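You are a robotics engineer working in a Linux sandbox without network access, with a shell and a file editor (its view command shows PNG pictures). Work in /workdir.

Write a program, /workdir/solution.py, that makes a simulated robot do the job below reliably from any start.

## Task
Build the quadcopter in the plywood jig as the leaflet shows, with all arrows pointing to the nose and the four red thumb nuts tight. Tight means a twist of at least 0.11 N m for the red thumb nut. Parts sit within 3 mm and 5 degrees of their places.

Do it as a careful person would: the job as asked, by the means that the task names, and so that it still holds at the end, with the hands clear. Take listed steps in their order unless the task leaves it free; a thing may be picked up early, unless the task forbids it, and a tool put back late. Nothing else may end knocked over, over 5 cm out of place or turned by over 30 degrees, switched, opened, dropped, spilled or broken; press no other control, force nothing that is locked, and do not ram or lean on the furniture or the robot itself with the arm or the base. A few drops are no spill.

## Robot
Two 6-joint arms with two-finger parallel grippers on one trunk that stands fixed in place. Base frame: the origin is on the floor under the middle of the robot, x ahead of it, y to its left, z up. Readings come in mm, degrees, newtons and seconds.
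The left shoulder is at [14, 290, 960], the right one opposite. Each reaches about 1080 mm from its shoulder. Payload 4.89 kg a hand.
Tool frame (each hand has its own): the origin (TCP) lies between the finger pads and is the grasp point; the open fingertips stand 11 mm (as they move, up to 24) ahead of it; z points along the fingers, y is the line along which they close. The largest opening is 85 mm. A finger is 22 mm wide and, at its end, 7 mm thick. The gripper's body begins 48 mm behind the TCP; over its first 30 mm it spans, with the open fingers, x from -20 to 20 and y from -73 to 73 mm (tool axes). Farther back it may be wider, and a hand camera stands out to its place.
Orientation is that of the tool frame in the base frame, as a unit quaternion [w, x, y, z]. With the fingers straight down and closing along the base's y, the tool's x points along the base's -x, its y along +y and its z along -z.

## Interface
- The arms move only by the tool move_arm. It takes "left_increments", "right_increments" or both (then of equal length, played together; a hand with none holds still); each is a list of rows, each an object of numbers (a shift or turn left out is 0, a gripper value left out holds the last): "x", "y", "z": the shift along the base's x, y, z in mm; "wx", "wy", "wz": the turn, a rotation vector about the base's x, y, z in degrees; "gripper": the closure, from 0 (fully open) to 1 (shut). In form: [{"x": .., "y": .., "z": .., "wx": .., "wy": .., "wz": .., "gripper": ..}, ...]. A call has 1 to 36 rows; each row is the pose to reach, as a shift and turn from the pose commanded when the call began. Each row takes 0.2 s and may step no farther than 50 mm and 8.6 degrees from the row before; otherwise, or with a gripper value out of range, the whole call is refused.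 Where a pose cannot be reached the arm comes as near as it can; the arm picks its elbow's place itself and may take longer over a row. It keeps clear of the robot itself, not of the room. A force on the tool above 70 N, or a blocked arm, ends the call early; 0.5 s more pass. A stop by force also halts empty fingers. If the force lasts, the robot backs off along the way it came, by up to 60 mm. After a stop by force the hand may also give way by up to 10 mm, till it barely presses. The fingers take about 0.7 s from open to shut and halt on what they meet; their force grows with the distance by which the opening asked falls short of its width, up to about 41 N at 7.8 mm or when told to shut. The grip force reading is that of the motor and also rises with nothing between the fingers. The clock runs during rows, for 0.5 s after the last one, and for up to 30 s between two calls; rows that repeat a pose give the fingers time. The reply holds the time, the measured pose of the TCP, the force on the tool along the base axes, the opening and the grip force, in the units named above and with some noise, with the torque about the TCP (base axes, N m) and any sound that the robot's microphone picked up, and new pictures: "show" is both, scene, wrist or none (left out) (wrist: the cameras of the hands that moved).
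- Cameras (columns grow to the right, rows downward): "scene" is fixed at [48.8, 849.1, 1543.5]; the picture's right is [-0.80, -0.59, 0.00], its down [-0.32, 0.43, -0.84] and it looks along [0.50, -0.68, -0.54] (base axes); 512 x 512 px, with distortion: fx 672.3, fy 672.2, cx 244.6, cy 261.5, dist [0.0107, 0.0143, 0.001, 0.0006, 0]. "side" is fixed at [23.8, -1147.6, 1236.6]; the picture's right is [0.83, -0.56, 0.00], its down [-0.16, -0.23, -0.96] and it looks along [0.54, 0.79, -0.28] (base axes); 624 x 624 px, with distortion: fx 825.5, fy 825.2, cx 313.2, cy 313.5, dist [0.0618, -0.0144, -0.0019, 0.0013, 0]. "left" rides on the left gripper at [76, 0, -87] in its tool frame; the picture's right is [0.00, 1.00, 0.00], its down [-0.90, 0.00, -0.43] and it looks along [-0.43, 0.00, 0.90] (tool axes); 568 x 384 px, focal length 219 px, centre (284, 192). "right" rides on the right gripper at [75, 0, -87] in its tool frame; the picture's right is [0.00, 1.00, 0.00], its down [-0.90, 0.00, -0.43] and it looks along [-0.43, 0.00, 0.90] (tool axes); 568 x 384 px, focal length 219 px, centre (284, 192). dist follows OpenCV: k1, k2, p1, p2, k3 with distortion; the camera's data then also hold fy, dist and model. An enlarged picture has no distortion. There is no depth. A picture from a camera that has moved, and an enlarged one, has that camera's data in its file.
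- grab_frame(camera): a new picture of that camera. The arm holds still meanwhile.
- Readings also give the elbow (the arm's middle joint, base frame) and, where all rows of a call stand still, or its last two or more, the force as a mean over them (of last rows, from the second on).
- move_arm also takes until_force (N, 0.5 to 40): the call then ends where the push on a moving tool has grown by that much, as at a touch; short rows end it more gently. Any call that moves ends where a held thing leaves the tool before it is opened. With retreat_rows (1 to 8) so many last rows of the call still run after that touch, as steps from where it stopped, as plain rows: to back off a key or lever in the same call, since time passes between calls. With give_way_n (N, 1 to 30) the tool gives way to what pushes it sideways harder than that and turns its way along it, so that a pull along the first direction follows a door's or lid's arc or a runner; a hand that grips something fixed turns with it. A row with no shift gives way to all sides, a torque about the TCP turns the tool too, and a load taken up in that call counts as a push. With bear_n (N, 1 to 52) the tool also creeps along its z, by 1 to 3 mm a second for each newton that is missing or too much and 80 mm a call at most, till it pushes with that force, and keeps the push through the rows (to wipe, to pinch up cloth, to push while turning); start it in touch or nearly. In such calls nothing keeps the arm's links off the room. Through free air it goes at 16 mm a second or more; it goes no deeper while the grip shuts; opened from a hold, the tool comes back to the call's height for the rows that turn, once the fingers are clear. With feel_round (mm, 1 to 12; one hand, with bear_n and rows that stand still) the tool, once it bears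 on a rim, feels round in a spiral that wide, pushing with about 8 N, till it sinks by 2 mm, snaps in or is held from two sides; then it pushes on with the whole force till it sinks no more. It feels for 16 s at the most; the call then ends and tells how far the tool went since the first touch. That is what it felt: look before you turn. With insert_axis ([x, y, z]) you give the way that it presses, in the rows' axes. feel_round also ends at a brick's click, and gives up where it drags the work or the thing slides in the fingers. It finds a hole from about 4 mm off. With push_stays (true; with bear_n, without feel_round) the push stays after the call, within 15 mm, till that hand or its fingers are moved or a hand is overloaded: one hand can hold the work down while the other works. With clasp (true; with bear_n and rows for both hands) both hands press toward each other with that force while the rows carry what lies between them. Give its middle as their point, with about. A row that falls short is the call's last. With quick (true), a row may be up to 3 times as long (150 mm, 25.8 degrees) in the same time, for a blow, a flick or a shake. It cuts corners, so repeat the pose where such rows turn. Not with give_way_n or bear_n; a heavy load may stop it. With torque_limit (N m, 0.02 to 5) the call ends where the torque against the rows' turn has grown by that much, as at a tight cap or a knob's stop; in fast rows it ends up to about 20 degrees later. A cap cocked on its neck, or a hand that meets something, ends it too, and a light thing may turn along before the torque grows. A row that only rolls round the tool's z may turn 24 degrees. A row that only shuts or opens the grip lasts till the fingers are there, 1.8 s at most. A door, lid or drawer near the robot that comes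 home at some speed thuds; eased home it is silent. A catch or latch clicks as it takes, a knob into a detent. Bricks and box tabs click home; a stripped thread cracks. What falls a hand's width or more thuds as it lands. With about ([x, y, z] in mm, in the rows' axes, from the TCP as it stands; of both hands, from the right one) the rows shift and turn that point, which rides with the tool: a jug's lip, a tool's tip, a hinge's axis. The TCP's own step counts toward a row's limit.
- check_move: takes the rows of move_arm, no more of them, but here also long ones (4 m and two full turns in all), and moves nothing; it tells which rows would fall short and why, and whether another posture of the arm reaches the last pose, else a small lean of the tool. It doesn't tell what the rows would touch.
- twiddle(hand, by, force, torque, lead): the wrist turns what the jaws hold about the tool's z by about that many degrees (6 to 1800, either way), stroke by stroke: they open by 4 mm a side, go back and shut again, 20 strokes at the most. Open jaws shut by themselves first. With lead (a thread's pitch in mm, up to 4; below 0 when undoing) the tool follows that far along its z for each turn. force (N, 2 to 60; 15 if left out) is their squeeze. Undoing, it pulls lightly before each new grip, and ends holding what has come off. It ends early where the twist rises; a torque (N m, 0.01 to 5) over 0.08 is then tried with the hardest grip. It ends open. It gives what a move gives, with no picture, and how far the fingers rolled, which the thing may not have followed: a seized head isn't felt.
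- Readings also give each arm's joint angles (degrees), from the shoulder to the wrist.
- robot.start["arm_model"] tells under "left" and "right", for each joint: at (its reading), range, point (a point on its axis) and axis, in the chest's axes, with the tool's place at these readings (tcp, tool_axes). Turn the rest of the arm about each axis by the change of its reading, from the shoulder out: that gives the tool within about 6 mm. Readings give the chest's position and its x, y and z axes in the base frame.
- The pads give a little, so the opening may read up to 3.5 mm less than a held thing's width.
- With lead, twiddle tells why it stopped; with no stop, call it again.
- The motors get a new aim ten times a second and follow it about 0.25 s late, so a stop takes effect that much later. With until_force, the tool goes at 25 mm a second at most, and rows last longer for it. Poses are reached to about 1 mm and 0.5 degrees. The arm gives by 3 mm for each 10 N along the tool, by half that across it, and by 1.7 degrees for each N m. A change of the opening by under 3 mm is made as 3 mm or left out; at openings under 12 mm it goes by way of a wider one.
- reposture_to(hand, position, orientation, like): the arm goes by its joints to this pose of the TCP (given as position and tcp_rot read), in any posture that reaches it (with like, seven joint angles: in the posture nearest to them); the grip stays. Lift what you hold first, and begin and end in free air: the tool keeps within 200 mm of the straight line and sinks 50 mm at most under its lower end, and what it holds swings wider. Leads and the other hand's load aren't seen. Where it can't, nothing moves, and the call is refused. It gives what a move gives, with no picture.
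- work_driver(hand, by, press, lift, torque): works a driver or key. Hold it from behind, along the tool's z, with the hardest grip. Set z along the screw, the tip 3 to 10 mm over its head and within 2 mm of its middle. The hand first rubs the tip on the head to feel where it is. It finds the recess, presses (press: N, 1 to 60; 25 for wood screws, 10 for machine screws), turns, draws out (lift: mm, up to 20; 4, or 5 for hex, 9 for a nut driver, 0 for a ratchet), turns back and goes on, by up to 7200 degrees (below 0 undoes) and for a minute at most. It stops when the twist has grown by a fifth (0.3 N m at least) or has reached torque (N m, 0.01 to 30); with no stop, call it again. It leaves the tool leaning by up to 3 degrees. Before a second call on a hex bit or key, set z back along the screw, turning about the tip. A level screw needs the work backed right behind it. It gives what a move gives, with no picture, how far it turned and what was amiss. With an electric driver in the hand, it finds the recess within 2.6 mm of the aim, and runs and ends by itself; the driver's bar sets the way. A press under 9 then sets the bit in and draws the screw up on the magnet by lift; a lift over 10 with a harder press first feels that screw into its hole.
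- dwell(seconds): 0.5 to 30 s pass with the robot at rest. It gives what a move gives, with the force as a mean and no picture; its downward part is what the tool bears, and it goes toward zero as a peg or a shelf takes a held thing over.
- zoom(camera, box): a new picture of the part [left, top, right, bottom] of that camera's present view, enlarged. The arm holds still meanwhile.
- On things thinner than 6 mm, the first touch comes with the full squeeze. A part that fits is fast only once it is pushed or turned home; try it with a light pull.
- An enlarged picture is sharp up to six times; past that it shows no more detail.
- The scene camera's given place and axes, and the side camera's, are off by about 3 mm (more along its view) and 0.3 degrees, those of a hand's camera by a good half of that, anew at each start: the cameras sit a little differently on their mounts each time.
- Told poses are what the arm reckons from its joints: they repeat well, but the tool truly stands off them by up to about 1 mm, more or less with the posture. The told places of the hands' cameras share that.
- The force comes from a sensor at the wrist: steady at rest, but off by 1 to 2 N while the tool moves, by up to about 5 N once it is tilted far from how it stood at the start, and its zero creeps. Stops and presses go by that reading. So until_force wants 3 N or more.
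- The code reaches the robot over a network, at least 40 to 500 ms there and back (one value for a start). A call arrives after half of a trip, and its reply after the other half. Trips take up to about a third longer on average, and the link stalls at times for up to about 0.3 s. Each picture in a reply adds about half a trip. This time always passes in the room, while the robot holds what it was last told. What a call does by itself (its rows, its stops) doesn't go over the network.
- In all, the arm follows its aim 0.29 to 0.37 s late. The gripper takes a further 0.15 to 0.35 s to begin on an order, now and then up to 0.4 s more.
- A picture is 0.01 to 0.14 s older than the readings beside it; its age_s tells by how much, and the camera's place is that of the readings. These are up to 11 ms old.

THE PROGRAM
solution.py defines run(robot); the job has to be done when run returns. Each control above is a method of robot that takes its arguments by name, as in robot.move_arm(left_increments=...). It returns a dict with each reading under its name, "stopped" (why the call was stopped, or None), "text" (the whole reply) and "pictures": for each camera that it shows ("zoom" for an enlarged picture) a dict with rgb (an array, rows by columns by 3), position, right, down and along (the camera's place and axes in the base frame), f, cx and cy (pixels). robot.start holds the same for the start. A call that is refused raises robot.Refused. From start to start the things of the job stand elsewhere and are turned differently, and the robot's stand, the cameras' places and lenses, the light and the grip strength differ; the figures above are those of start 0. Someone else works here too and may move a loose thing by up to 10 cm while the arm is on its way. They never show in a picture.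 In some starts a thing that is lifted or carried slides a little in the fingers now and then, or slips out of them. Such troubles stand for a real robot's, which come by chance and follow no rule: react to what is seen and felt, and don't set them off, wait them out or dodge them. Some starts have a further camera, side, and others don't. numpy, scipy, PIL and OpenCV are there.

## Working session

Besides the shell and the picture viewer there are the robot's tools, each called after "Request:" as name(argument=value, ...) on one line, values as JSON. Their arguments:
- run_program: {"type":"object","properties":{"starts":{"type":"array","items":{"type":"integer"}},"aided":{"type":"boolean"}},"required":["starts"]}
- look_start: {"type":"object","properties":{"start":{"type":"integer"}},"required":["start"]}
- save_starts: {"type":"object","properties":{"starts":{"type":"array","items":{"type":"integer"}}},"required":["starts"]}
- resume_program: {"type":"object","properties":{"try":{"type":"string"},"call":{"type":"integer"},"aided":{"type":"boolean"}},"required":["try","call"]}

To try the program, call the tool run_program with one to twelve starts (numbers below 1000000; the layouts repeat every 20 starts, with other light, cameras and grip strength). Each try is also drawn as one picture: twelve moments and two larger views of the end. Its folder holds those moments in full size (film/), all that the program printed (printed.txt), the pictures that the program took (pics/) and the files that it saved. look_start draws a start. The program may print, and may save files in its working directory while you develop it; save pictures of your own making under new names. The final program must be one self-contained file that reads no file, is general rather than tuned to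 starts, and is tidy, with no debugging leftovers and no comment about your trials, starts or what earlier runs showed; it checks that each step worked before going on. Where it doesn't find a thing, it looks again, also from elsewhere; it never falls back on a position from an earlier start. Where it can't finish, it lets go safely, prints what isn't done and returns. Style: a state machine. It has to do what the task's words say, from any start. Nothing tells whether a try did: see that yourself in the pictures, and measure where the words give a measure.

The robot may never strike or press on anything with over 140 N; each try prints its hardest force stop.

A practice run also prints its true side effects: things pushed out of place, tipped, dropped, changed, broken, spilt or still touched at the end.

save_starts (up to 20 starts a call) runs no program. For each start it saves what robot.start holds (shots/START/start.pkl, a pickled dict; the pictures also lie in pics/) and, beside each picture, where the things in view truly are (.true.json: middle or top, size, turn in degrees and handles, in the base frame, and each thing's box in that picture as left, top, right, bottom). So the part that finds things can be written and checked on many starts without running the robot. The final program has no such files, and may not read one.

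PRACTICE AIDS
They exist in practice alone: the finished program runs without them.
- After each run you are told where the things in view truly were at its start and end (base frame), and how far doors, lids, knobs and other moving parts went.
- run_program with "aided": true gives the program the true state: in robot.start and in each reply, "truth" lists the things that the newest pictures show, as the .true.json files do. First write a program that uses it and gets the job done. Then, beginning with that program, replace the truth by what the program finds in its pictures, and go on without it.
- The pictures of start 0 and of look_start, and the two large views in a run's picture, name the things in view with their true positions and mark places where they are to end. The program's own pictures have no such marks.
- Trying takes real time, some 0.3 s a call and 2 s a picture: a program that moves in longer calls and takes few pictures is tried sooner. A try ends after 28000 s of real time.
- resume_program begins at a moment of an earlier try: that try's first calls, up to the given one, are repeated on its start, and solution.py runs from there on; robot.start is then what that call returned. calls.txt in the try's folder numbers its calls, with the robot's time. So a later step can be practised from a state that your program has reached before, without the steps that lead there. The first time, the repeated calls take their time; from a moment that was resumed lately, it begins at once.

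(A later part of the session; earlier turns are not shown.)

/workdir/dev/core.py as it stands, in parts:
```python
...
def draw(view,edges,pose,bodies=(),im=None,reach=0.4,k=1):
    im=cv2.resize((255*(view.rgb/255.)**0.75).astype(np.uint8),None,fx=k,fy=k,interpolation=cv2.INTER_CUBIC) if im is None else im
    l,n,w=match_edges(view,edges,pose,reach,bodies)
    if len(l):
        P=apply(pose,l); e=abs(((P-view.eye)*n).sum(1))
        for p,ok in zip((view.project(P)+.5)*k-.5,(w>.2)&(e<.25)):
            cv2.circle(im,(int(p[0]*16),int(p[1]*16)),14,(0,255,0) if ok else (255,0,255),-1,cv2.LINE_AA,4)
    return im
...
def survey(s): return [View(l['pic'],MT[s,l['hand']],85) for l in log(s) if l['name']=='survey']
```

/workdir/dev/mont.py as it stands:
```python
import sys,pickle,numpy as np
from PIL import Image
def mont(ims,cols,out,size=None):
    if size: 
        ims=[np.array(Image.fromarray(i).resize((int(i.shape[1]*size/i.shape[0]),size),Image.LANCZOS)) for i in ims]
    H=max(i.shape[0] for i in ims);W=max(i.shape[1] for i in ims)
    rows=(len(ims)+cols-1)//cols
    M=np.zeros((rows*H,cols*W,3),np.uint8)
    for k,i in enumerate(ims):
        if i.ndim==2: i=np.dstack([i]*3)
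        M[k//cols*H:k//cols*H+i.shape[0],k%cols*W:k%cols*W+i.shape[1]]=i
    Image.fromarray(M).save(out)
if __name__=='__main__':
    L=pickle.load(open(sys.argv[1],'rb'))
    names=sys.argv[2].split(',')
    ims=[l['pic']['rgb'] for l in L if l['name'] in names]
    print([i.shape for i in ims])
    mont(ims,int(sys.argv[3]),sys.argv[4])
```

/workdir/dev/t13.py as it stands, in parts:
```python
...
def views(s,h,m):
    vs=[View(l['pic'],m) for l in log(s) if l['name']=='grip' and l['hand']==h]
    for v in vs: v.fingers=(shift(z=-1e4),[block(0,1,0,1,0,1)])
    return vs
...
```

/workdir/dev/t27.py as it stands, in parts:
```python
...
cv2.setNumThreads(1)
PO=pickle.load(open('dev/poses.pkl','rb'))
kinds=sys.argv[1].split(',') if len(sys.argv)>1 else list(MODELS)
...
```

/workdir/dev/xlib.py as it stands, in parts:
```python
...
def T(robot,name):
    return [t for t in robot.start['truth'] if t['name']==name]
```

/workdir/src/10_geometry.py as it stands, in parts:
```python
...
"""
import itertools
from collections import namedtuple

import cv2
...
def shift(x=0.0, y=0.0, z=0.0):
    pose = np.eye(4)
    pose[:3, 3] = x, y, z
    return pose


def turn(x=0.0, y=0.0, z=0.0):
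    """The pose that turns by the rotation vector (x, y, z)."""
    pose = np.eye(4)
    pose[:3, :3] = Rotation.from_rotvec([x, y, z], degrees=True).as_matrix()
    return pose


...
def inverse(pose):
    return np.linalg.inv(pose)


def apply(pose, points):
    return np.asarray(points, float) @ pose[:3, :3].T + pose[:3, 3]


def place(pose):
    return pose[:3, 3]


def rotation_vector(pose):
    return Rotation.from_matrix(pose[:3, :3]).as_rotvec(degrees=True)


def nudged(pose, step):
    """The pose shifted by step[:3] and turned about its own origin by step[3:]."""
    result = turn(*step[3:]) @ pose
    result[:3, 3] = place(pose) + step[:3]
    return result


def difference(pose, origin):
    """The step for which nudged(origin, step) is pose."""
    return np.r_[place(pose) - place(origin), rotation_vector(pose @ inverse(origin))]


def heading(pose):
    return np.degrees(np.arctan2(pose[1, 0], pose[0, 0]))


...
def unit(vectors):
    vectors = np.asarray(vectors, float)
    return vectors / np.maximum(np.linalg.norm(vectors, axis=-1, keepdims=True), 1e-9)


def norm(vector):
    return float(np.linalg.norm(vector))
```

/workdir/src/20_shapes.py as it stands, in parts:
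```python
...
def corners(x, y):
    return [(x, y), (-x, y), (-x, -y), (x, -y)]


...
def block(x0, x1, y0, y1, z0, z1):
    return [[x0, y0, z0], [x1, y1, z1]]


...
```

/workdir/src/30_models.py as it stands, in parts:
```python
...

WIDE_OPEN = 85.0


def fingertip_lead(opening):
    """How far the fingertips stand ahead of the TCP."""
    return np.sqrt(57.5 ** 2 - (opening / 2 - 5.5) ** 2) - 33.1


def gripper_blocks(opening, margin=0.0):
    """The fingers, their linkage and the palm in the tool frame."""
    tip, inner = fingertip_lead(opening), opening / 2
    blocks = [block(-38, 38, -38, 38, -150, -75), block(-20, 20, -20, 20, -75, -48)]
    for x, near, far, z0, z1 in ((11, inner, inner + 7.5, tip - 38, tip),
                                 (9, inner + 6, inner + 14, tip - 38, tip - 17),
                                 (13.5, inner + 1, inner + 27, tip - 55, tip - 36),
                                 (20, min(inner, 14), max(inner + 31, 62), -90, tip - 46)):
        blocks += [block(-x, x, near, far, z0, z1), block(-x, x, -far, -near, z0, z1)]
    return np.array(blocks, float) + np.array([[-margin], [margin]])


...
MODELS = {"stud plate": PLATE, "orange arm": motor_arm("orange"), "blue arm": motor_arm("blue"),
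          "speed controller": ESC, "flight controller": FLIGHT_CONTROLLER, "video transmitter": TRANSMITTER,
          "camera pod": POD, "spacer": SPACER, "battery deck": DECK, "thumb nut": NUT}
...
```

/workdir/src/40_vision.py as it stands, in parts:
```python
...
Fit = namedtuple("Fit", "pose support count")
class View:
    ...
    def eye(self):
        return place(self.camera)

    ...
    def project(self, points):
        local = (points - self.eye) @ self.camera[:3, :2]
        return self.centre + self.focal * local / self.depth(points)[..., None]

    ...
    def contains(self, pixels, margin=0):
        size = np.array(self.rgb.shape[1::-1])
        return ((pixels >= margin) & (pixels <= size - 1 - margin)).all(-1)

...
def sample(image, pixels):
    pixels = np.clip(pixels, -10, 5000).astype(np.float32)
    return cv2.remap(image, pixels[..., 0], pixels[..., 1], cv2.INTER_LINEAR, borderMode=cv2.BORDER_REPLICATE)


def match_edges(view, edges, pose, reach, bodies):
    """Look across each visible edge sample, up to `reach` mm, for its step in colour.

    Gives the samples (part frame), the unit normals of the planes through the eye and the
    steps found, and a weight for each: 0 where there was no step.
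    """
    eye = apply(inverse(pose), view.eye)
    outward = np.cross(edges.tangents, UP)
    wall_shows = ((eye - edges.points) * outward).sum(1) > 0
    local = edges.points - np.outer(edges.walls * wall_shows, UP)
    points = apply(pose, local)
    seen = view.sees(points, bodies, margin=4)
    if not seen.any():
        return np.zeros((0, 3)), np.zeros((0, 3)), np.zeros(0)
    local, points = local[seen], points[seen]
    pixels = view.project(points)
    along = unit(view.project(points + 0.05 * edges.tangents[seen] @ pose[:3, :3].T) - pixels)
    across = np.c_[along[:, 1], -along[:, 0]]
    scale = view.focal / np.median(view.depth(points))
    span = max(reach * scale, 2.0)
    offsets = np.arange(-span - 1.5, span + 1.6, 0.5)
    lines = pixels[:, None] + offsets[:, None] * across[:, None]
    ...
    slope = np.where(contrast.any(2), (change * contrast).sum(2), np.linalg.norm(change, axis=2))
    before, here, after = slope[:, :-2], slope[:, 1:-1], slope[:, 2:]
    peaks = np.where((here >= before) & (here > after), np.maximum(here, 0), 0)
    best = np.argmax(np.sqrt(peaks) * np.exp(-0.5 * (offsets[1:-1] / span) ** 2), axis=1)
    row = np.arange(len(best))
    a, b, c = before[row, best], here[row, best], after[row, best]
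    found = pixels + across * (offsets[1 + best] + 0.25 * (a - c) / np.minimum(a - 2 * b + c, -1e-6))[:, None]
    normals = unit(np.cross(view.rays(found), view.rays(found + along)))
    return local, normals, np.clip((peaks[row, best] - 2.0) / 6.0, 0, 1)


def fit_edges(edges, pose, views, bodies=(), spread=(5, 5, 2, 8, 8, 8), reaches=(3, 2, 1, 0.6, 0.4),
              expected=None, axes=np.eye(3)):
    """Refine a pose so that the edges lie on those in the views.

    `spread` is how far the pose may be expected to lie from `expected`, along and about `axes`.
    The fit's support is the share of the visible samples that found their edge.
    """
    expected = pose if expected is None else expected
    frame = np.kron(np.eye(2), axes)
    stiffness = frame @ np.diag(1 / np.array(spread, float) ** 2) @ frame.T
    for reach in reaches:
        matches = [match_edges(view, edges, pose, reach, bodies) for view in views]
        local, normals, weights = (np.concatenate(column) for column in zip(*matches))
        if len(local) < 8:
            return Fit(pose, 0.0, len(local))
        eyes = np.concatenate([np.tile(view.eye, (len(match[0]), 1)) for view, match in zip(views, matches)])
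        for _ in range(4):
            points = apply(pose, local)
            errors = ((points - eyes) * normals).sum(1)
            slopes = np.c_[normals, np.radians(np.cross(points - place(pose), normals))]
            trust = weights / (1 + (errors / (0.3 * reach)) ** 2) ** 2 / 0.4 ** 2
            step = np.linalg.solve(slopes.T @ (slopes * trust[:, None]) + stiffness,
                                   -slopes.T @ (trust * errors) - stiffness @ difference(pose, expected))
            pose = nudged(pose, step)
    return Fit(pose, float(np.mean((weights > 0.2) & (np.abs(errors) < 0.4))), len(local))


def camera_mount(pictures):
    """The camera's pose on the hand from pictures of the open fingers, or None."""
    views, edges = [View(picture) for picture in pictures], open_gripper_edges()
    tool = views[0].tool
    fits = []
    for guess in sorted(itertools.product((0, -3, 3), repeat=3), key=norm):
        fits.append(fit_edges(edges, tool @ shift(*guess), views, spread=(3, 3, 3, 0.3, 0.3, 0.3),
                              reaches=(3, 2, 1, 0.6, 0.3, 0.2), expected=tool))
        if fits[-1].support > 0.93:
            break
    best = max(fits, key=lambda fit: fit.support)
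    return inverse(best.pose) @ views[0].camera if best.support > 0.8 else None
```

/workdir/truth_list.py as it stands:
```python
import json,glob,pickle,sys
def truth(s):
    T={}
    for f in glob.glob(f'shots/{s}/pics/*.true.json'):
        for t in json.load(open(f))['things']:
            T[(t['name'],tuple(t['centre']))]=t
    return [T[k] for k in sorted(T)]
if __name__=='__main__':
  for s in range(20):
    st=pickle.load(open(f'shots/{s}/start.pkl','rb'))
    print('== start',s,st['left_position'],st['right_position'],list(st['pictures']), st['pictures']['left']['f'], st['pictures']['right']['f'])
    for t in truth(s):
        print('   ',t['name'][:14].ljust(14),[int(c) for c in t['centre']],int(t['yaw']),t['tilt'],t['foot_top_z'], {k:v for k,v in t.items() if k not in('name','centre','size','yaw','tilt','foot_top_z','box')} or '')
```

View /workdir/v/m0.png

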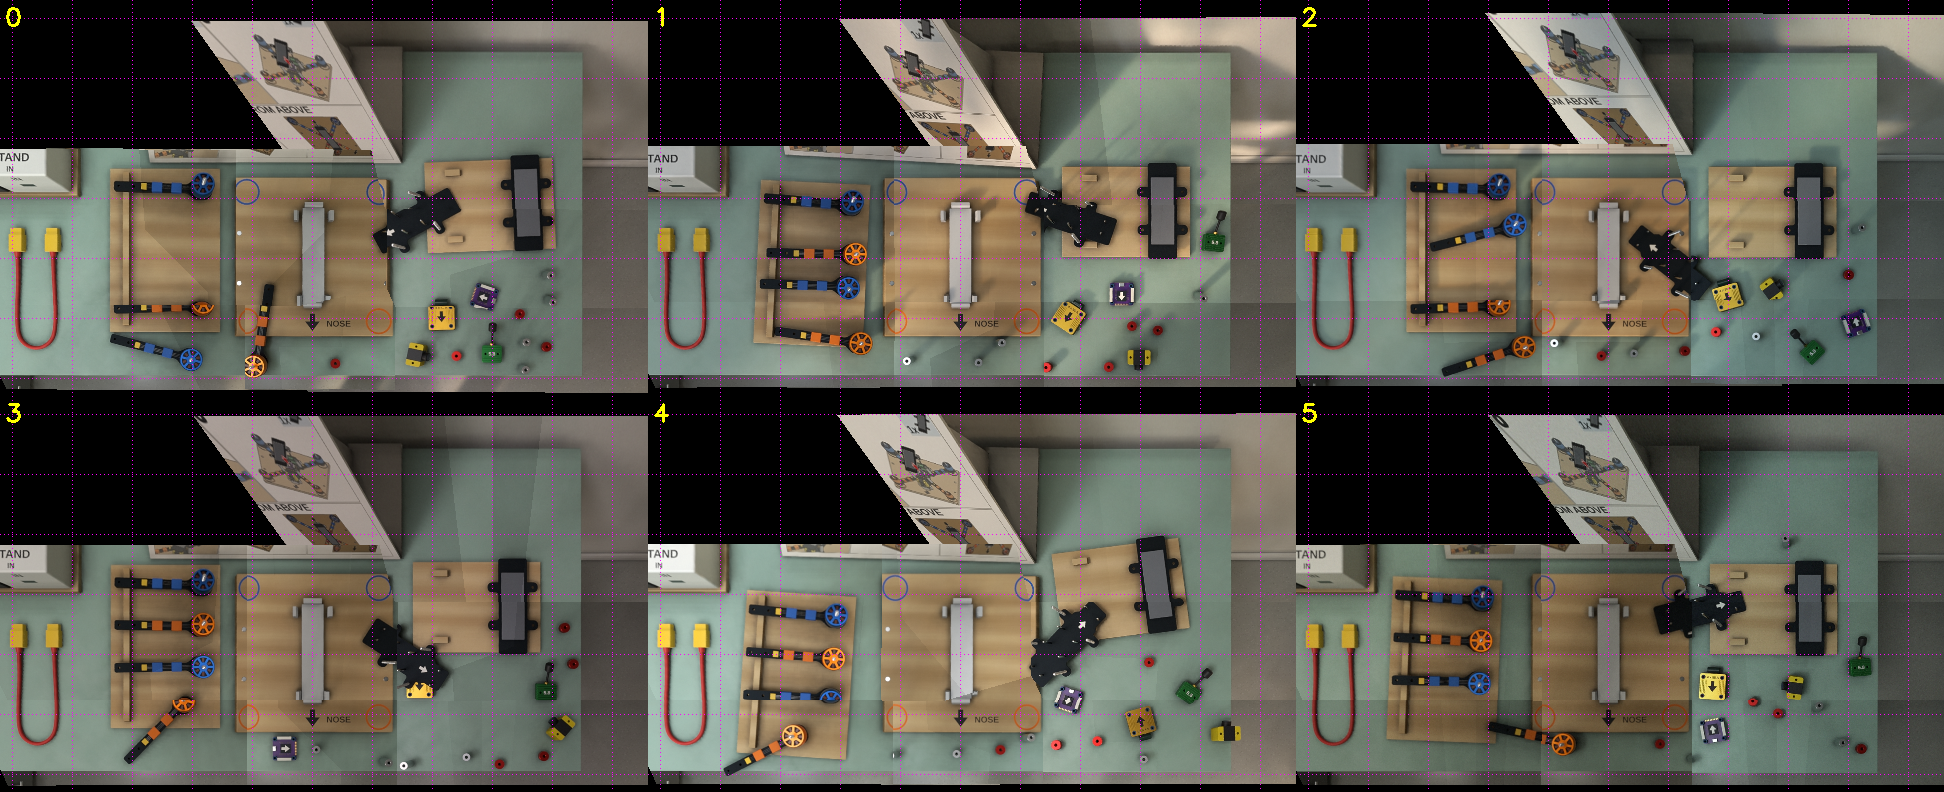

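View /workdir/v/m1.png

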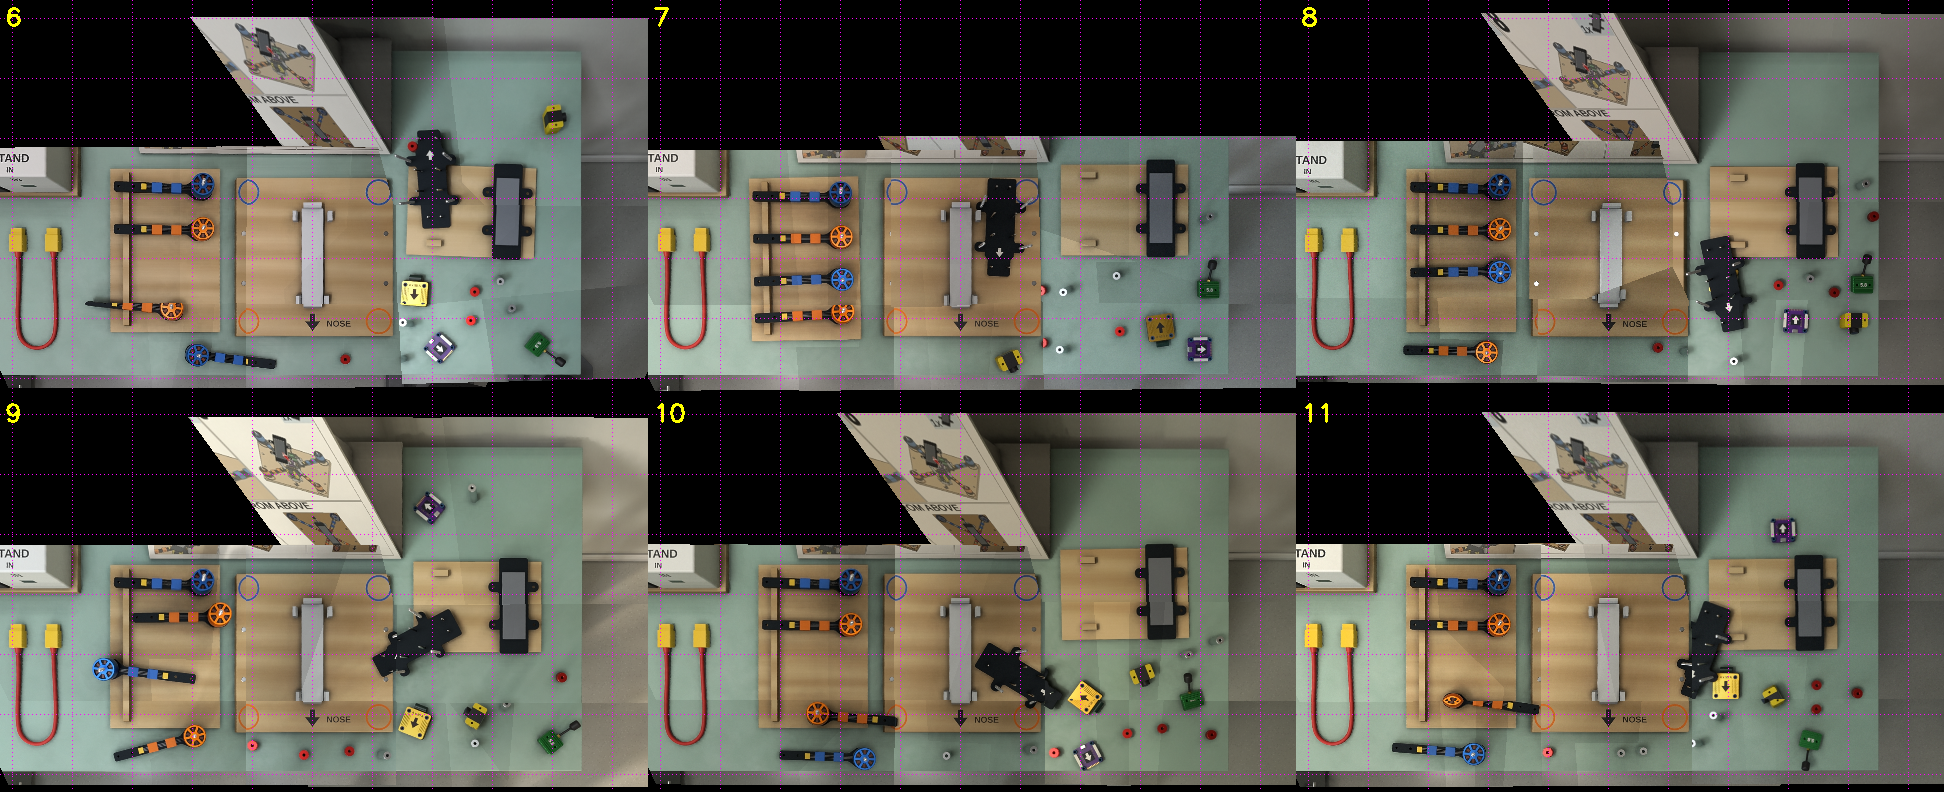

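View /workdir/v/m2.png

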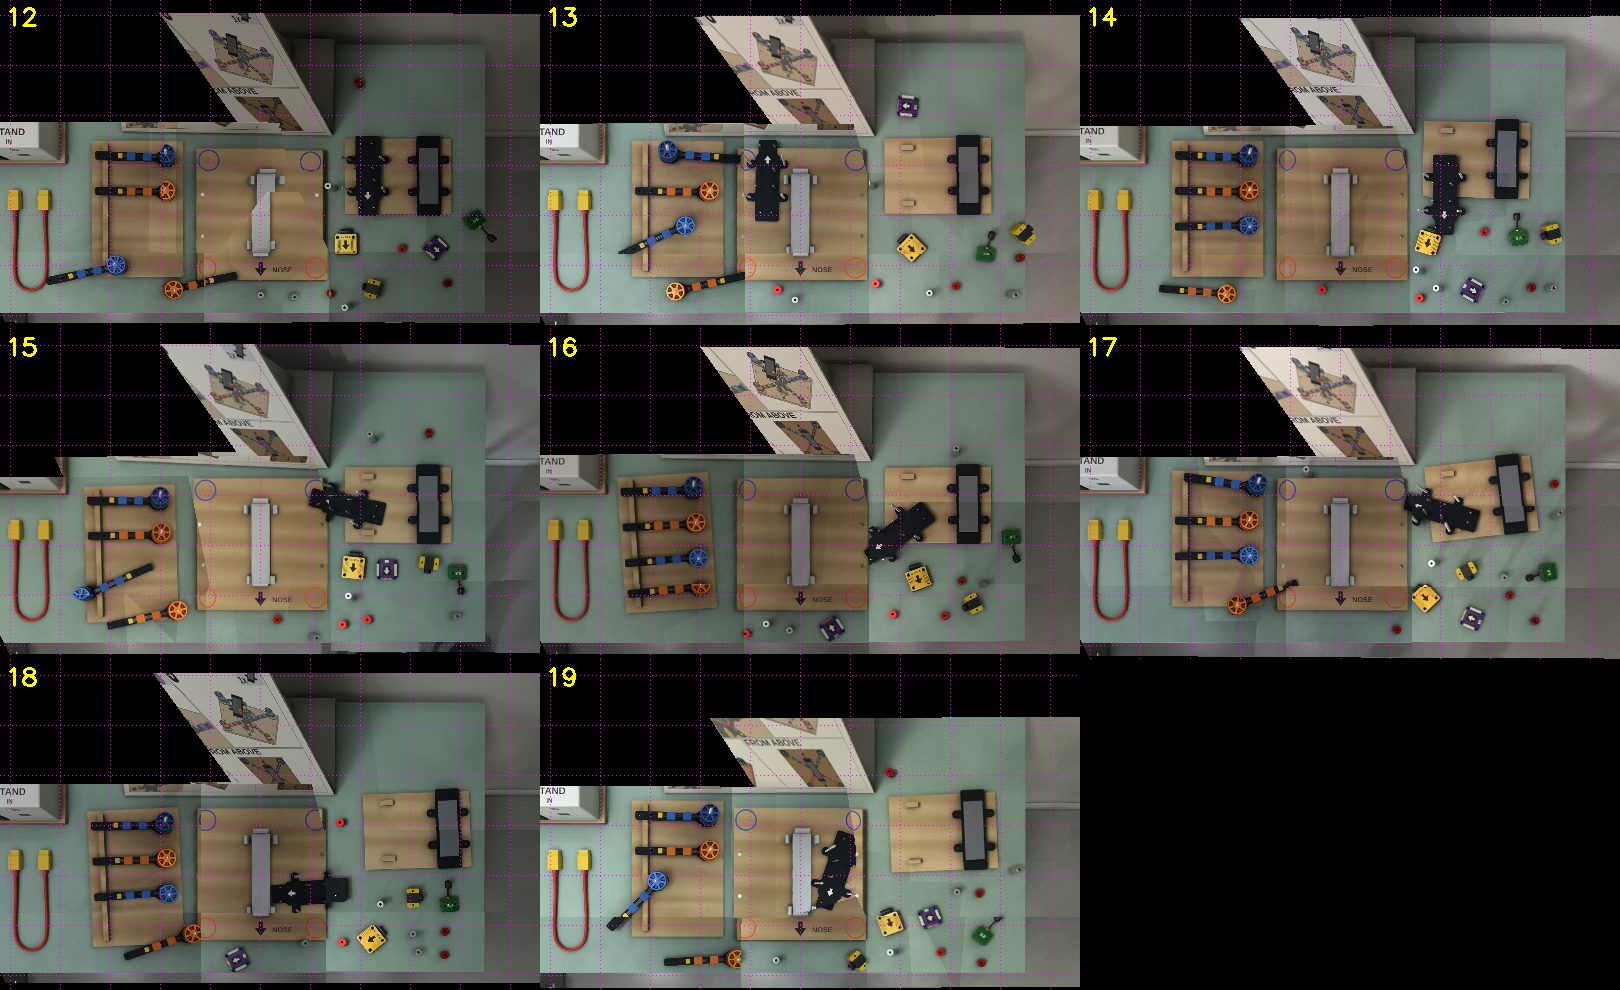

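View /workdir/v/leaf.png

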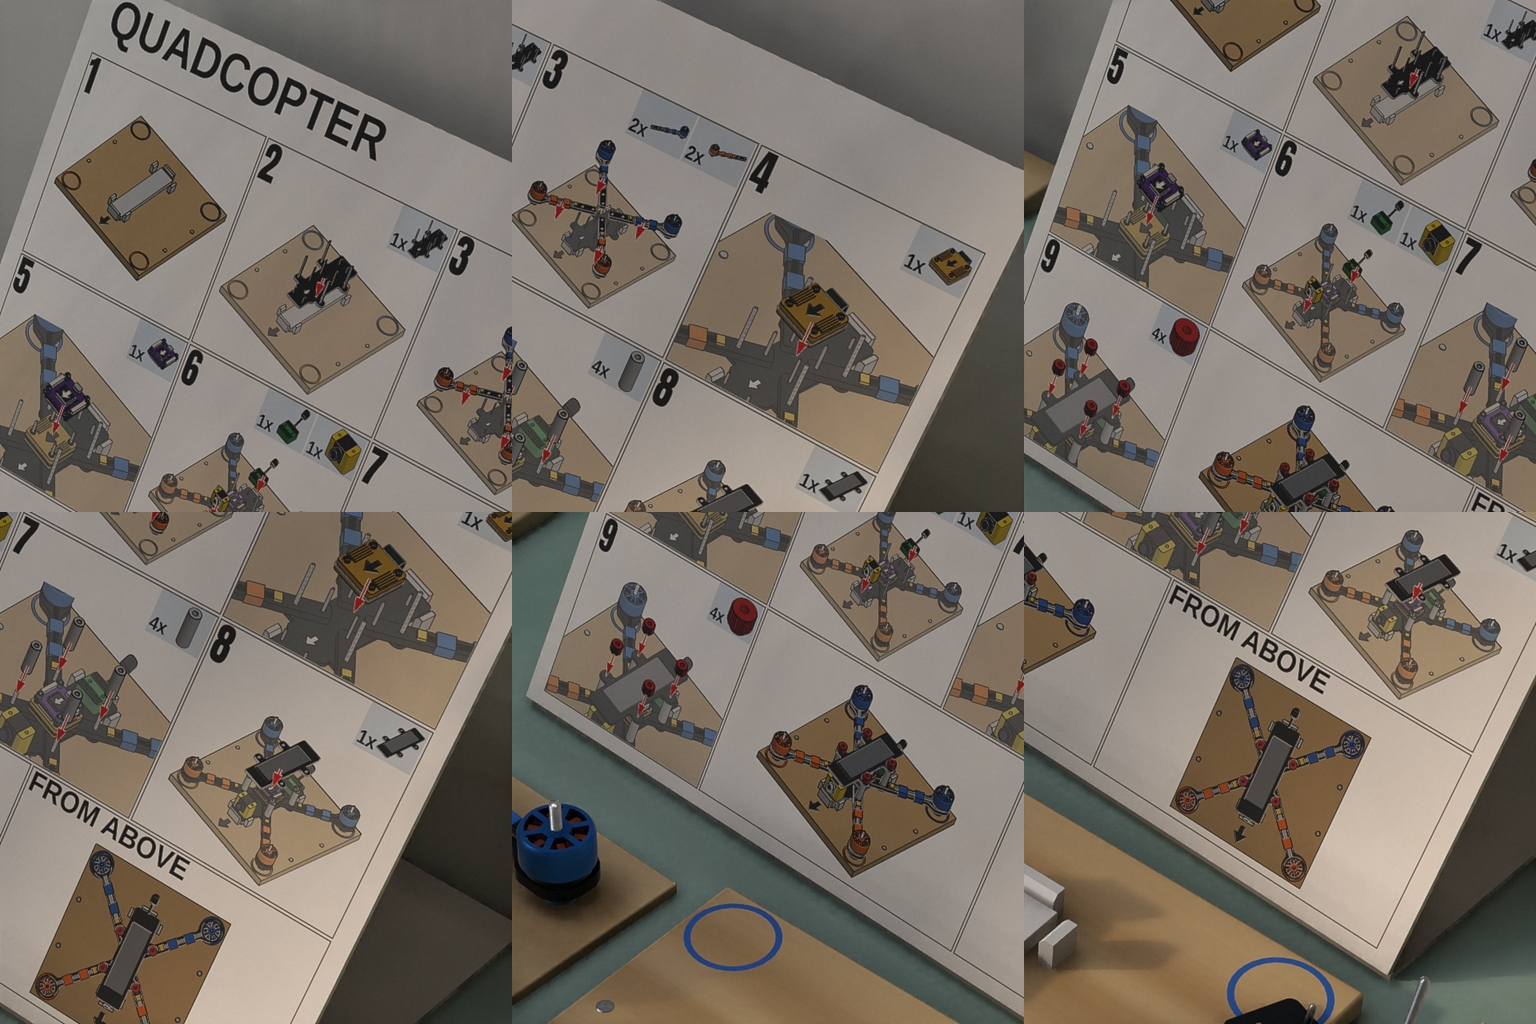

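```bash
cd /workdir; cat > dev/t29.py <<'E'
from core import *
st=pickle.load(open('shots/0/start.pkl','rb'))
print(st.keys())
import json
print(json.dumps(st['arm_model']['left'])[:1800])
for s in (1,6,12):
    q=pickle.load(open(f'shots/{s}/start.pkl','rb')); print(q['arm_model']==st['arm_model'], q['chest position'],q['chest axes'],q['left_tcp_rot'])
def told(st,h):
    w,x,y,z=st[h+'_tcp_rot']; T=shift(*st[h+'_position']); T[:3,:3]=Rotation.from_quat([x,y,z,w]).as_matrix(); return T
ims=[]
CB=[block(-21,21,-21,21,-25,0)]
for s,cam,h in ((0,'side','right'),(0,'scene','left'),(4,'scene','left'),(8,'scene','left'),(2,'side','right'),(3,'side','right'),(6,'side','left'),(5,'side','right'),(7,'side','right'),(9,'side','right')):
    st=pickle.load(open(f'shots/{s}/start.pkl','rb'))
    if cam not in st['pictures']: continue
    p=st['pictures'][cam]; T=told(st,h); R=np.array([p['right'],p['down'],p['along']])
    def pr(P):
        l=(P-p['position'])@R.T; return np.c_[p['cx']+p['f']*l[:,0]/l[:,2],p['cy']+p['f']*l[:,1]/l[:,2]]
    c=pr(apply(T,[[20,0,-110]]))[0]; k=3.2; A=np.array([[k,0,250-k*c[0]],[0,k,300-k*c[1]]])
    im=cv2.warpAffine((255*(np.array(p['rgb'])/255.)**.55).astype(np.uint8),A,(500,600),flags=cv2.INTER_CUBIC)
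    for pose,bl in ((T@CAMERA,CB),):
        for b in np.array(bl):
            cs=np.array(list(itertools.product(*b.T))); uv=pr(apply(pose,cs))*k+A[:,2]
            for i in range(8):
                for j in (1,2,4):
                    if not i&j: cv2.line(im,tuple(uv[i].astype(int).tolist()),tuple(uv[i|j].astype(int).tolist()),(255,0,255),1)
    ims.append(im)
mont(ims[:6],3,'v/a.png')
E
python dev/t29.py
```

```text
dict_keys(['stopped', 'text', 't', 'left_position', 'left_tcp_rot', 'left_force', 'left_ft_torque', 'left_width', 'left_finger_force', 'left_joint angles', 'left_elbow', 'right_position', 'right_tcp_rot', 'right_force', 'right_ft_torque', 'right_width', 'right_finger_force', 'right_joint angles', 'right_elbow', 'chest position', 'chest axes', 'pictures', 'arm_model'])
{"at": [19.67, 18.95, 0.0, 79.55, 98.5, 90.01, 19.67], "range": [[-170.0, 170.0], [-95.0, 112.0], [0.0, 0.0], [2.0, 164.0], [-66.0, 273.0], [-170.0, 170.0], [-175.0, 175.0]], "point": [[60.0, 420.0, 0.0], [13.6, 290.0, 0.0], [13.6, 290.0, 0.0], [187.6, 367.0, 402.0], [552.7, 236.5, 344.0], [509.9, 116.9, 344.0], [604.1, 83.2, 244.0]], "axis": [[0.0, 0.0, -1.0], [0.3366, 0.9417, 0.0], [0.0, 0.0, 0.0], [0.3366, 0.9417, 0.0], [-0.3366, -0.9417, 0.0], [0.9417, -0.3366, -0.0001], [0.0, -0.0002, 1.0]], "slides": [false, false, false, false, false, false, false], "tcp": [604.1, 83.3, 101.9], "tool_axes": [[-1.0, -0.0001, 0.0], [-0.0001, 1.0, 0.0002], [0.0, 0.0002, -1.0]]}
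False [0.2, -0.1, 960.0] [[1.0, 0.0, 0.0], [0.0, 1.0, 0.0], [0.0, 0.0, 1.0]] [0.0, 0.0, 1.0, 0.0]
False [0.2, 0.0, 960.0] [[1.0, 0.0, 0.0], [0.0, 1.0, 0.0], [0.0, 0.0, 1.0]] [0.0, 0.0, 1.0, 0.0]
False [0.1, 0.1, 959.9] [[1.0, 0.0, 0.0], [0.0, 1.0, 0.0], [0.0, 0.0, 1.0]] [0.001, 0.0, 1.0, 0.0]
```

View /workdir/v/a.png

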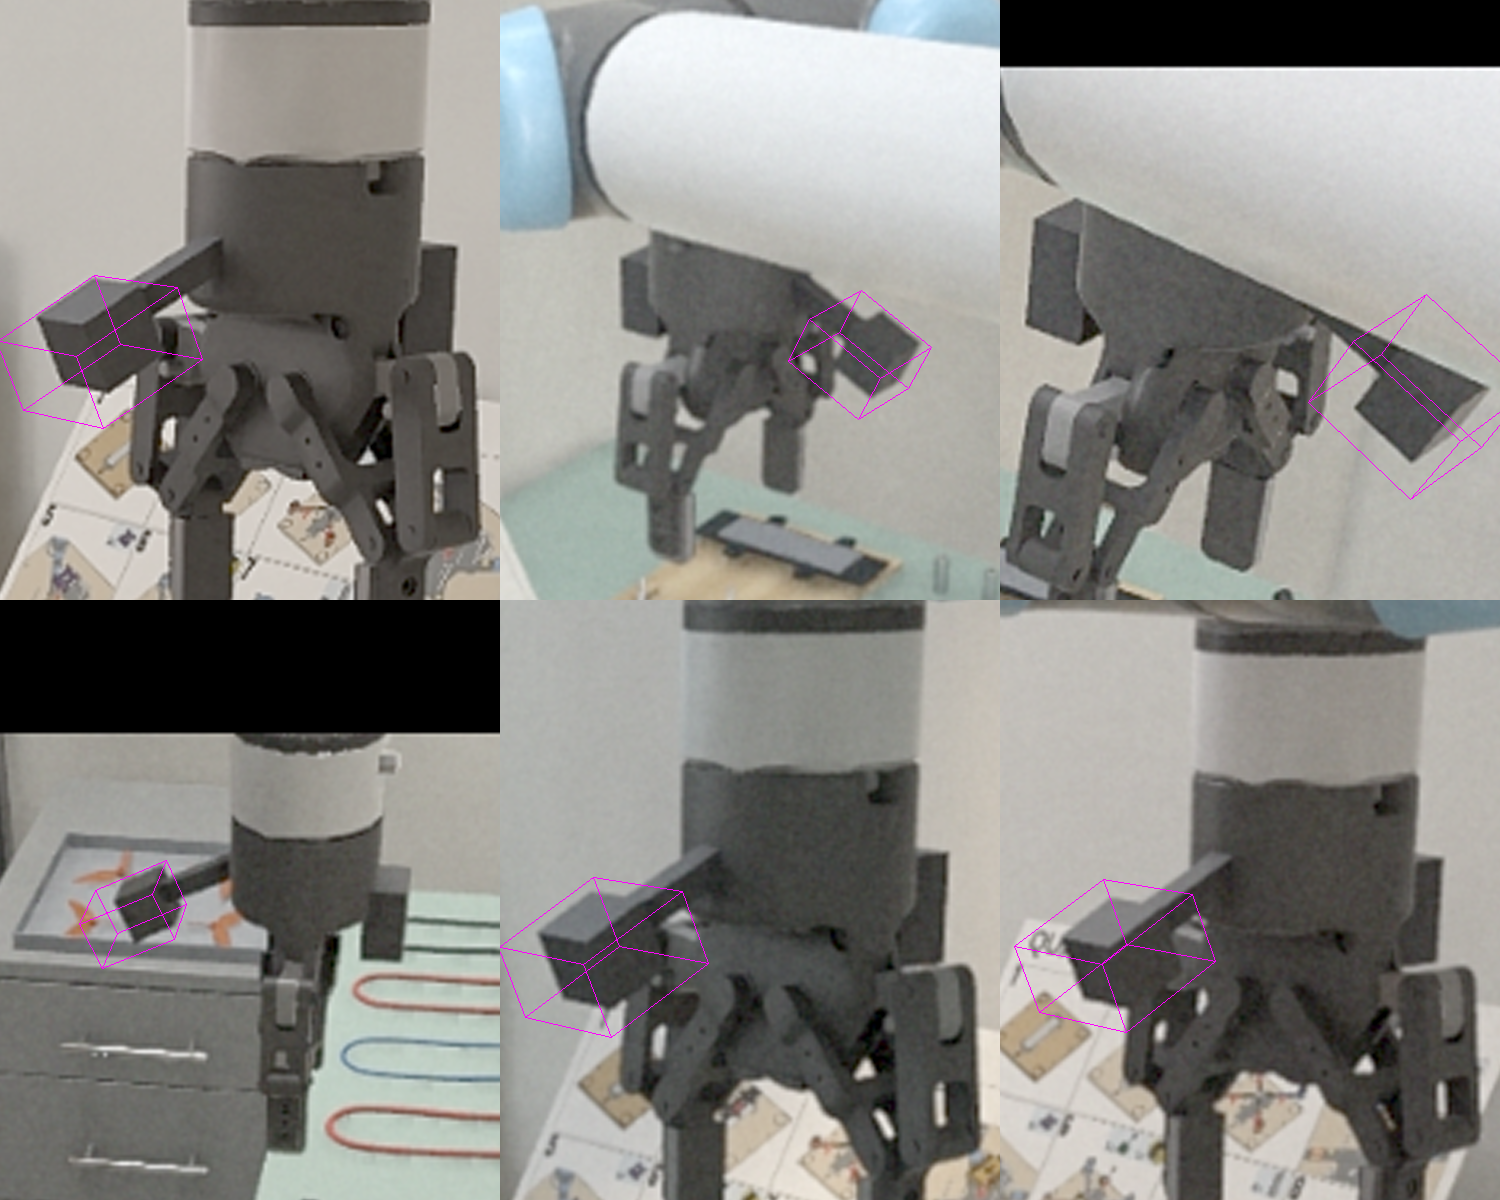

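```bash
cd /workdir; python - <<'E'
import re
p='src/10_geometry.py'; s=open(p).read()
s=s.replace("import itertools\nfrom collections import namedtuple\n","import functools\nimport itertools\nfrom collections import Counter, namedtuple\n")
open(p,'w').write(s)
p='src/30_models.py'; s=open(p).read()
s=s.replace('''    """The fingers, their linkage and the palm in the tool frame."""
    tip, inner = fingertip_lead(opening), opening / 2
    blocks = [block(-38, 38, -38, 38, -150, -75), block(-20, 20, -20, 20, -75, -48)]
''','''    """The palm, the fingers and their linkage in the tool frame."""
    tip, inner = fingertip_lead(opening), opening / 2
    blocks = [block(-38, 38, -38, 38, -190, -75), block(-20, 20, -20, 20, -75, -48)]
''')
s=s.replace('''WIDE_OPEN = 85.0
''','''WIDE_OPEN, FINGER_WIDTH = 85.0, 22.0
FINGERS_DOWN = turn(y=180)
# The camera, the box opposite it and the wrist, in the tool frame.
HAND_BLOCKS = [block(38, 98, -14, 14, -125, -80), block(-57, -38, -23, 23, -140, -77), block(-62, 62, -62, 62, -305, -185)]
''')
open(p,'w').write(s)
p='src/40_vision.py'; s=open(p).read()
old=s[s.index('def fit_edges('):s.index('def camera_mount')]
new='''def fit_pieces(pieces, pose, views, spread, reaches, expected=None, axes=np.eye(3)):
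    """Refine a pose so that its edges lie on those in the views.

    A piece is (edges, the bodies that may hide them).  `spread` is how far the pose may be
    expected to lie from `expected`, along and about `axes`.  The fit's support is the share
    of the visible samples that found their edge.
    """
    expected = pose if expected is None else expected
    frame = np.kron(np.eye(2), axes)
    stiffness = frame @ np.diag(1 / np.array(spread, float) ** 2) @ frame.T
    for reach in reaches:
        matches = [match_edges(view, edges, pose, reach, bodies) for view in views for edges, bodies in pieces]
        local, eyes, normals, weights = (np.concatenate(column) for column in zip(*matches))
        if len(local) < 8:
            return Fit(pose, 0.0, len(local))
        for _ in range(4):
            points = apply(pose, local)
            errors = ((points - eyes) * normals).sum(1)
            slopes = np.c_[normals, np.radians(np.cross(points - place(pose), normals))]
            trust = weights / (1 + (errors / (0.3 * reach)) ** 2) ** 2 / 0.4 ** 2
            step = np.linalg.solve(slopes.T @ (slopes * trust[:, None]) + stiffness,
                                   -slopes.T @ (trust * errors) - stiffness @ difference(pose, expected))
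            pose = nudged(pose, step)
    return Fit(pose, float(np.mean((weights > 0.2) & (np.abs(errors) < 0.4))), len(local))


def fit_edges(edges, pose, views, spread, reaches, bodies=(), **prior):
    return fit_pieces([(edges, bodies)], pose, views, spread, reaches, **prior)


'''
s=s.replace(old,new)
s=s.replace('''    Gives the samples (part frame), the unit normals of the planes through the eye and the
    steps found, and a weight for each: 0 where there was no step.''','''    Gives for each sample its place (part frame), the eye, the unit normal of the plane through
    the eye and the step found, and a weight: 0 where there was no step.''')
s=s.replace("return np.zeros((0, 3)), np.zeros((0, 3)), np.zeros(0)","return np.zeros((0, 3)), np.zeros((0, 3)), np.zeros((0, 3)), np.zeros(0)")
s=s.replace("return local, normals, np.clip(","return local, np.tile(view.eye, (len(local), 1)), normals, np.clip(")
open(p,'w').write(s)
p='dev/core.py'; s=open(p).read()
s=s.replace("l,n,w=match_edges","l,_,n,w=match_edges")
open(p,'w').write(s)
E
cat > src/50_room.py <<'E'
# ---------------------------------------------------------------- reach

ARM_BASE = {"left": np.array([60.0, 420.0, 960.0]), "right": np.array([60.0, -420.0, 960.0])}
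WRIST_OFFSET = {"left": -134.0, "right": 134.0}
HAND_LENGTH, WRIST_LINK = 242.0, 100.0
LEAST_STRETCH, EASY_STRETCH, FULL_STRETCH, FULL_ROLL = 200.0, 770.0, 808.0, 170.0

# stretch: from the shoulder to the forearm's end.  roll: the last joint's angle.
Posture = namedtuple("Posture", "stretch roll")


def wrist_frame(side, point, axis):
    """The wrist's pose with the TCP at a point and the fingers along an axis: the tool's axes at no roll."""
    wrist = point - HAND_LENGTH * axis
    x, y = (wrist - ARM_BASE[side])[:2]
    azimuth = np.arctan2(y, x) - np.arcsin(np.clip(WRIST_OFFSET[side] / np.hypot(x, y), -1, 1))
    inward = unit(np.cross([-np.sin(azimuth), np.cos(azimuth), 0], axis))
    frame = shift(*wrist)
    frame[:3, :3] = np.c_[inward, np.cross(axis, inward), axis]
    return frame


def posture(side, tool):
    wrist = wrist_frame(side, place(tool), tool[:3, 2])
    span = norm(apply(wrist, [WRIST_LINK, 0, 0]) - ARM_BASE[side])
    return Posture(np.sqrt(max(span ** 2 - WRIST_OFFSET[side] ** 2, 0)), -heading(inverse(wrist) @ tool))


def tool_pose(side, point, axis, roll):
    return wrist_frame(side, point, axis) @ shift(z=HAND_LENGTH) @ turn(z=-roll)


def strain(side, tool, full_roll=FULL_ROLL):
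    """0 for a pose that the arm takes with ease, more toward its limits and infinite beyond."""
    stretch, roll = posture(side, tool)
    if not LEAST_STRETCH < stretch < FULL_STRETCH or abs(roll) > full_roll:
        return np.inf
    return 3 * max(0, (stretch - EASY_STRETCH) / (FULL_STRETCH - EASY_STRETCH)) ** 2 + (roll / full_roll) ** 4


def line(side, start, end, pace, turn_pace=7.0):
    """Poses from one tool pose on to another, in steps, rolling the way that the wrist can."""
    rolls = posture(side, start).roll, posture(side, end).roll
    angle = max(norm(rotation_vector(end @ inverse(start))), abs(rolls[1] - rolls[0]))
    count = int(max(norm(place(end) - place(start)) / pace, angle / turn_pace)) + 1
    while True:
        poses = [tool_pose(side, (1 - s) * place(start) + s * place(end), unit((1 - s) * start[:3, 2] + s * end[:3, 2]),
                           (1 - s) * rolls[0] + s * rolls[1]) for s in np.linspace(0, 1, count + 1)]
        if all(norm(difference(b, a)[3:]) < turn_pace + 1 for a, b in zip(poses, poses[1:])):
            return poses[1:]
        count += 1 + count // 4


# ---------------------------------------------------------------- clearance

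TOUCHING, AMPLE_GAP = 0.5, 9.0


def edge_points(blocks, step=3.0):
    """Points along the edges of blocks."""
    points = []
    for low, high in np.asarray(blocks, float):
        for axis in range(3):
            ticks = list(zip(low, high))
            ticks[axis] = np.linspace(low[axis], high[axis], int((high[axis] - low[axis]) / step) + 2)
            points += itertools.product(*ticks)
    return np.array(points)


def corner_points(blocks):
    return np.array([point for low, high in np.asarray(blocks, float) for point in itertools.product(*zip(low, high))])


def distance(points, blocks):
    """The least distance from points to blocks, below 0 inside."""
    if not len(points) or not len(blocks):
        return np.inf
    excess = np.maximum(blocks[:, None, 0] - points, points - blocks[:, None, 1])
    return (np.sqrt((np.maximum(excess, 0) ** 2).sum(2)) + np.minimum(excess.max(2), 0)).min()


class Solid:
    """Blocks in their own frame."""

    def __init__(self, blocks):
        self.blocks = np.asarray(blocks, float)
        self.corners = corner_points(blocks)
        self.low, self.high = self.corners.min(0), self.corners.max(0)

    @functools.cached_property
    def edges(self):
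        return edge_points(self.blocks)


@functools.cache
def part_solid(kind):
    return Solid(MODELS[kind].blocks)


@functools.cache
def hand_solid(narrow, wide):
    """The room that the hand takes while the fingers move between two openings."""
    both = np.array([gripper_blocks(narrow), gripper_blocks(wide)])
    return Solid([*np.stack([both[:, :, 0].min(0), both[:, :, 1].max(0)], 1), *HAND_BLOCKS])


class Obstacle:
    """A solid at a pose, or with no solid just points."""

    def __init__(self, pose, solid=None, points=None):
        self.inward, self.solid = inverse(pose), solid
        self.points = apply(pose, solid.edges if solid else points)

    def gap(self, pose, solid):
        """The distance to a solid at a pose: exact up to AMPLE_GAP, and at most that."""
        points = (self.points - place(pose)) @ pose[:3, :3]
        near = ((points > solid.low - AMPLE_GAP) & (points < solid.high + AMPLE_GAP)).all(1)
        gap = min(AMPLE_GAP, distance(points[near], solid.blocks))
        return min(gap, distance(apply(self.inward @ pose, solid.corners), self.solid.blocks)) if self.solid else gap


def crowding(pose, solid, obstacles):
    """0 for a solid with ample room, more as things come near and infinite where it touches one."""
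    total = 0.0
    for obstacle in obstacles:
        gap = obstacle.gap(pose, solid)
        if gap < TOUCHING:
            return np.inf
        total += 6 * (1 - gap / AMPLE_GAP) ** 3
    return total

E
cat > dev/t30.py <<'E'
from core import *
def told(st,h):
    w,x,y,z=st[h+'_tcp_rot']; T=shift(*st[h+'_position']); T[:3,:3]=Rotation.from_quat([x,y,z,w]).as_matrix(); return T
for s in (0,1,6):
    st=pickle.load(open(f'shots/{s}/start.pkl','rb'))
    for h in ('left','right'):
        j=st[h+'_joint angles']; p=posture(h,told(st,h)); print(p,j[6],np.sqrt(425**2+392.2**2+2*425*392.2*np.cos(np.radians(j[3]))))
# forward kinematics by the arm model at random joints
m=st['arm_model']
rng=np.random.default_rng(0)
for h in m:
  a=m[h]
  for _ in range(3):
    d=rng.uniform(-30,30,7); d[2]=0; T=np.eye(4)
    for p,ax,q in zip(a['point'],a['axis'],d): T=T@shift(*p)@turn(*(np.array(ax)*q))@shift(*-np.array(p))
    t=shift(*a['tcp']); t[:3,:3]=np.array(a['tool_axes']).T; t=shift(0,0,960)@T@t; j=a['at']+d
    p=posture(h,t); print(h,np.array(p),j[6].round(1),np.sqrt(425**2+392.2**2+2*425*392.2*np.cos(np.radians(j[3]))).round(1), abs(tool_pose(h,place(t),t[:3,2],p.roll)-t).max().round(4))
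# leaflet foot in the jig frame
PO=pickle.load(open('dev/poses.pkl','rb'))
ims=[]
for s in range(20):
    J=PO[s][0][1]; vs=survey(s); xs=np.arange(-200,-110,1.); ys=np.arange(-300,170,1.)
    Y,X=np.meshgrid(ys,xs); P=apply(J,np.dstack([X,Y,X*0-12])); out=np.zeros(X.shape+(3,),np.uint8); best=np.full(X.shape,9.)
    for v in vs:
        uv=v.project(P); d=np.linalg.norm((P-v.eye)[...,:2],axis=2)/300; mm=v.contains(uv)&(d<best)
        out[mm]=sample(v.rgb,uv)[mm]; best[mm]=d[mm]
    out[50,::4]=(255,0,255); out[:,440][::3]=(255,0,255); cv2.putText(out,str(s),(5,25),0,.6,(255,255,0),2); ims.append(out)
mont(ims,3,'v/a.png',size=126)
E
python dev/t30.py
```

```text
Posture(stretch=np.float64(628.1640459206208), roll=np.float64(19.66150446063855)) 19.7 628.1922535754314
Posture(stretch=np.float64(528.9291074692527), roll=np.float64(21.83796274066135)) -21.8 529.148243848083
Posture(stretch=np.float64(600.6265805155579), roll=np.float64(-2.5226672142618787)) -2.5 600.5012479111027
Posture(stretch=np.float64(523.0587730461311), roll=np.float64(5.385424946652047)) -5.3 523.7042796730047
Posture(stretch=np.float64(618.7303274028158), roll=np.float64(2.668621892687904)) 2.7 618.9875113698588
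Posture(stretch=np.float64(516.7940913761555), roll=np.float64(-5.594239746096013)) 5.6 516.5681362095414
left [732.65   9.07] 9.1 732.8 0.0
left [522.76 -25.31] -25.3 522.9 0.0
left [607.15 -25.63] -25.6 607.3 0.0
right [477.61 -34.43] 34.4 477.8 0.0
right [552.53  -7.1 ] 7.1 552.7 0.0
right [361.3   5.1] -5.1 361.4 0.0
```

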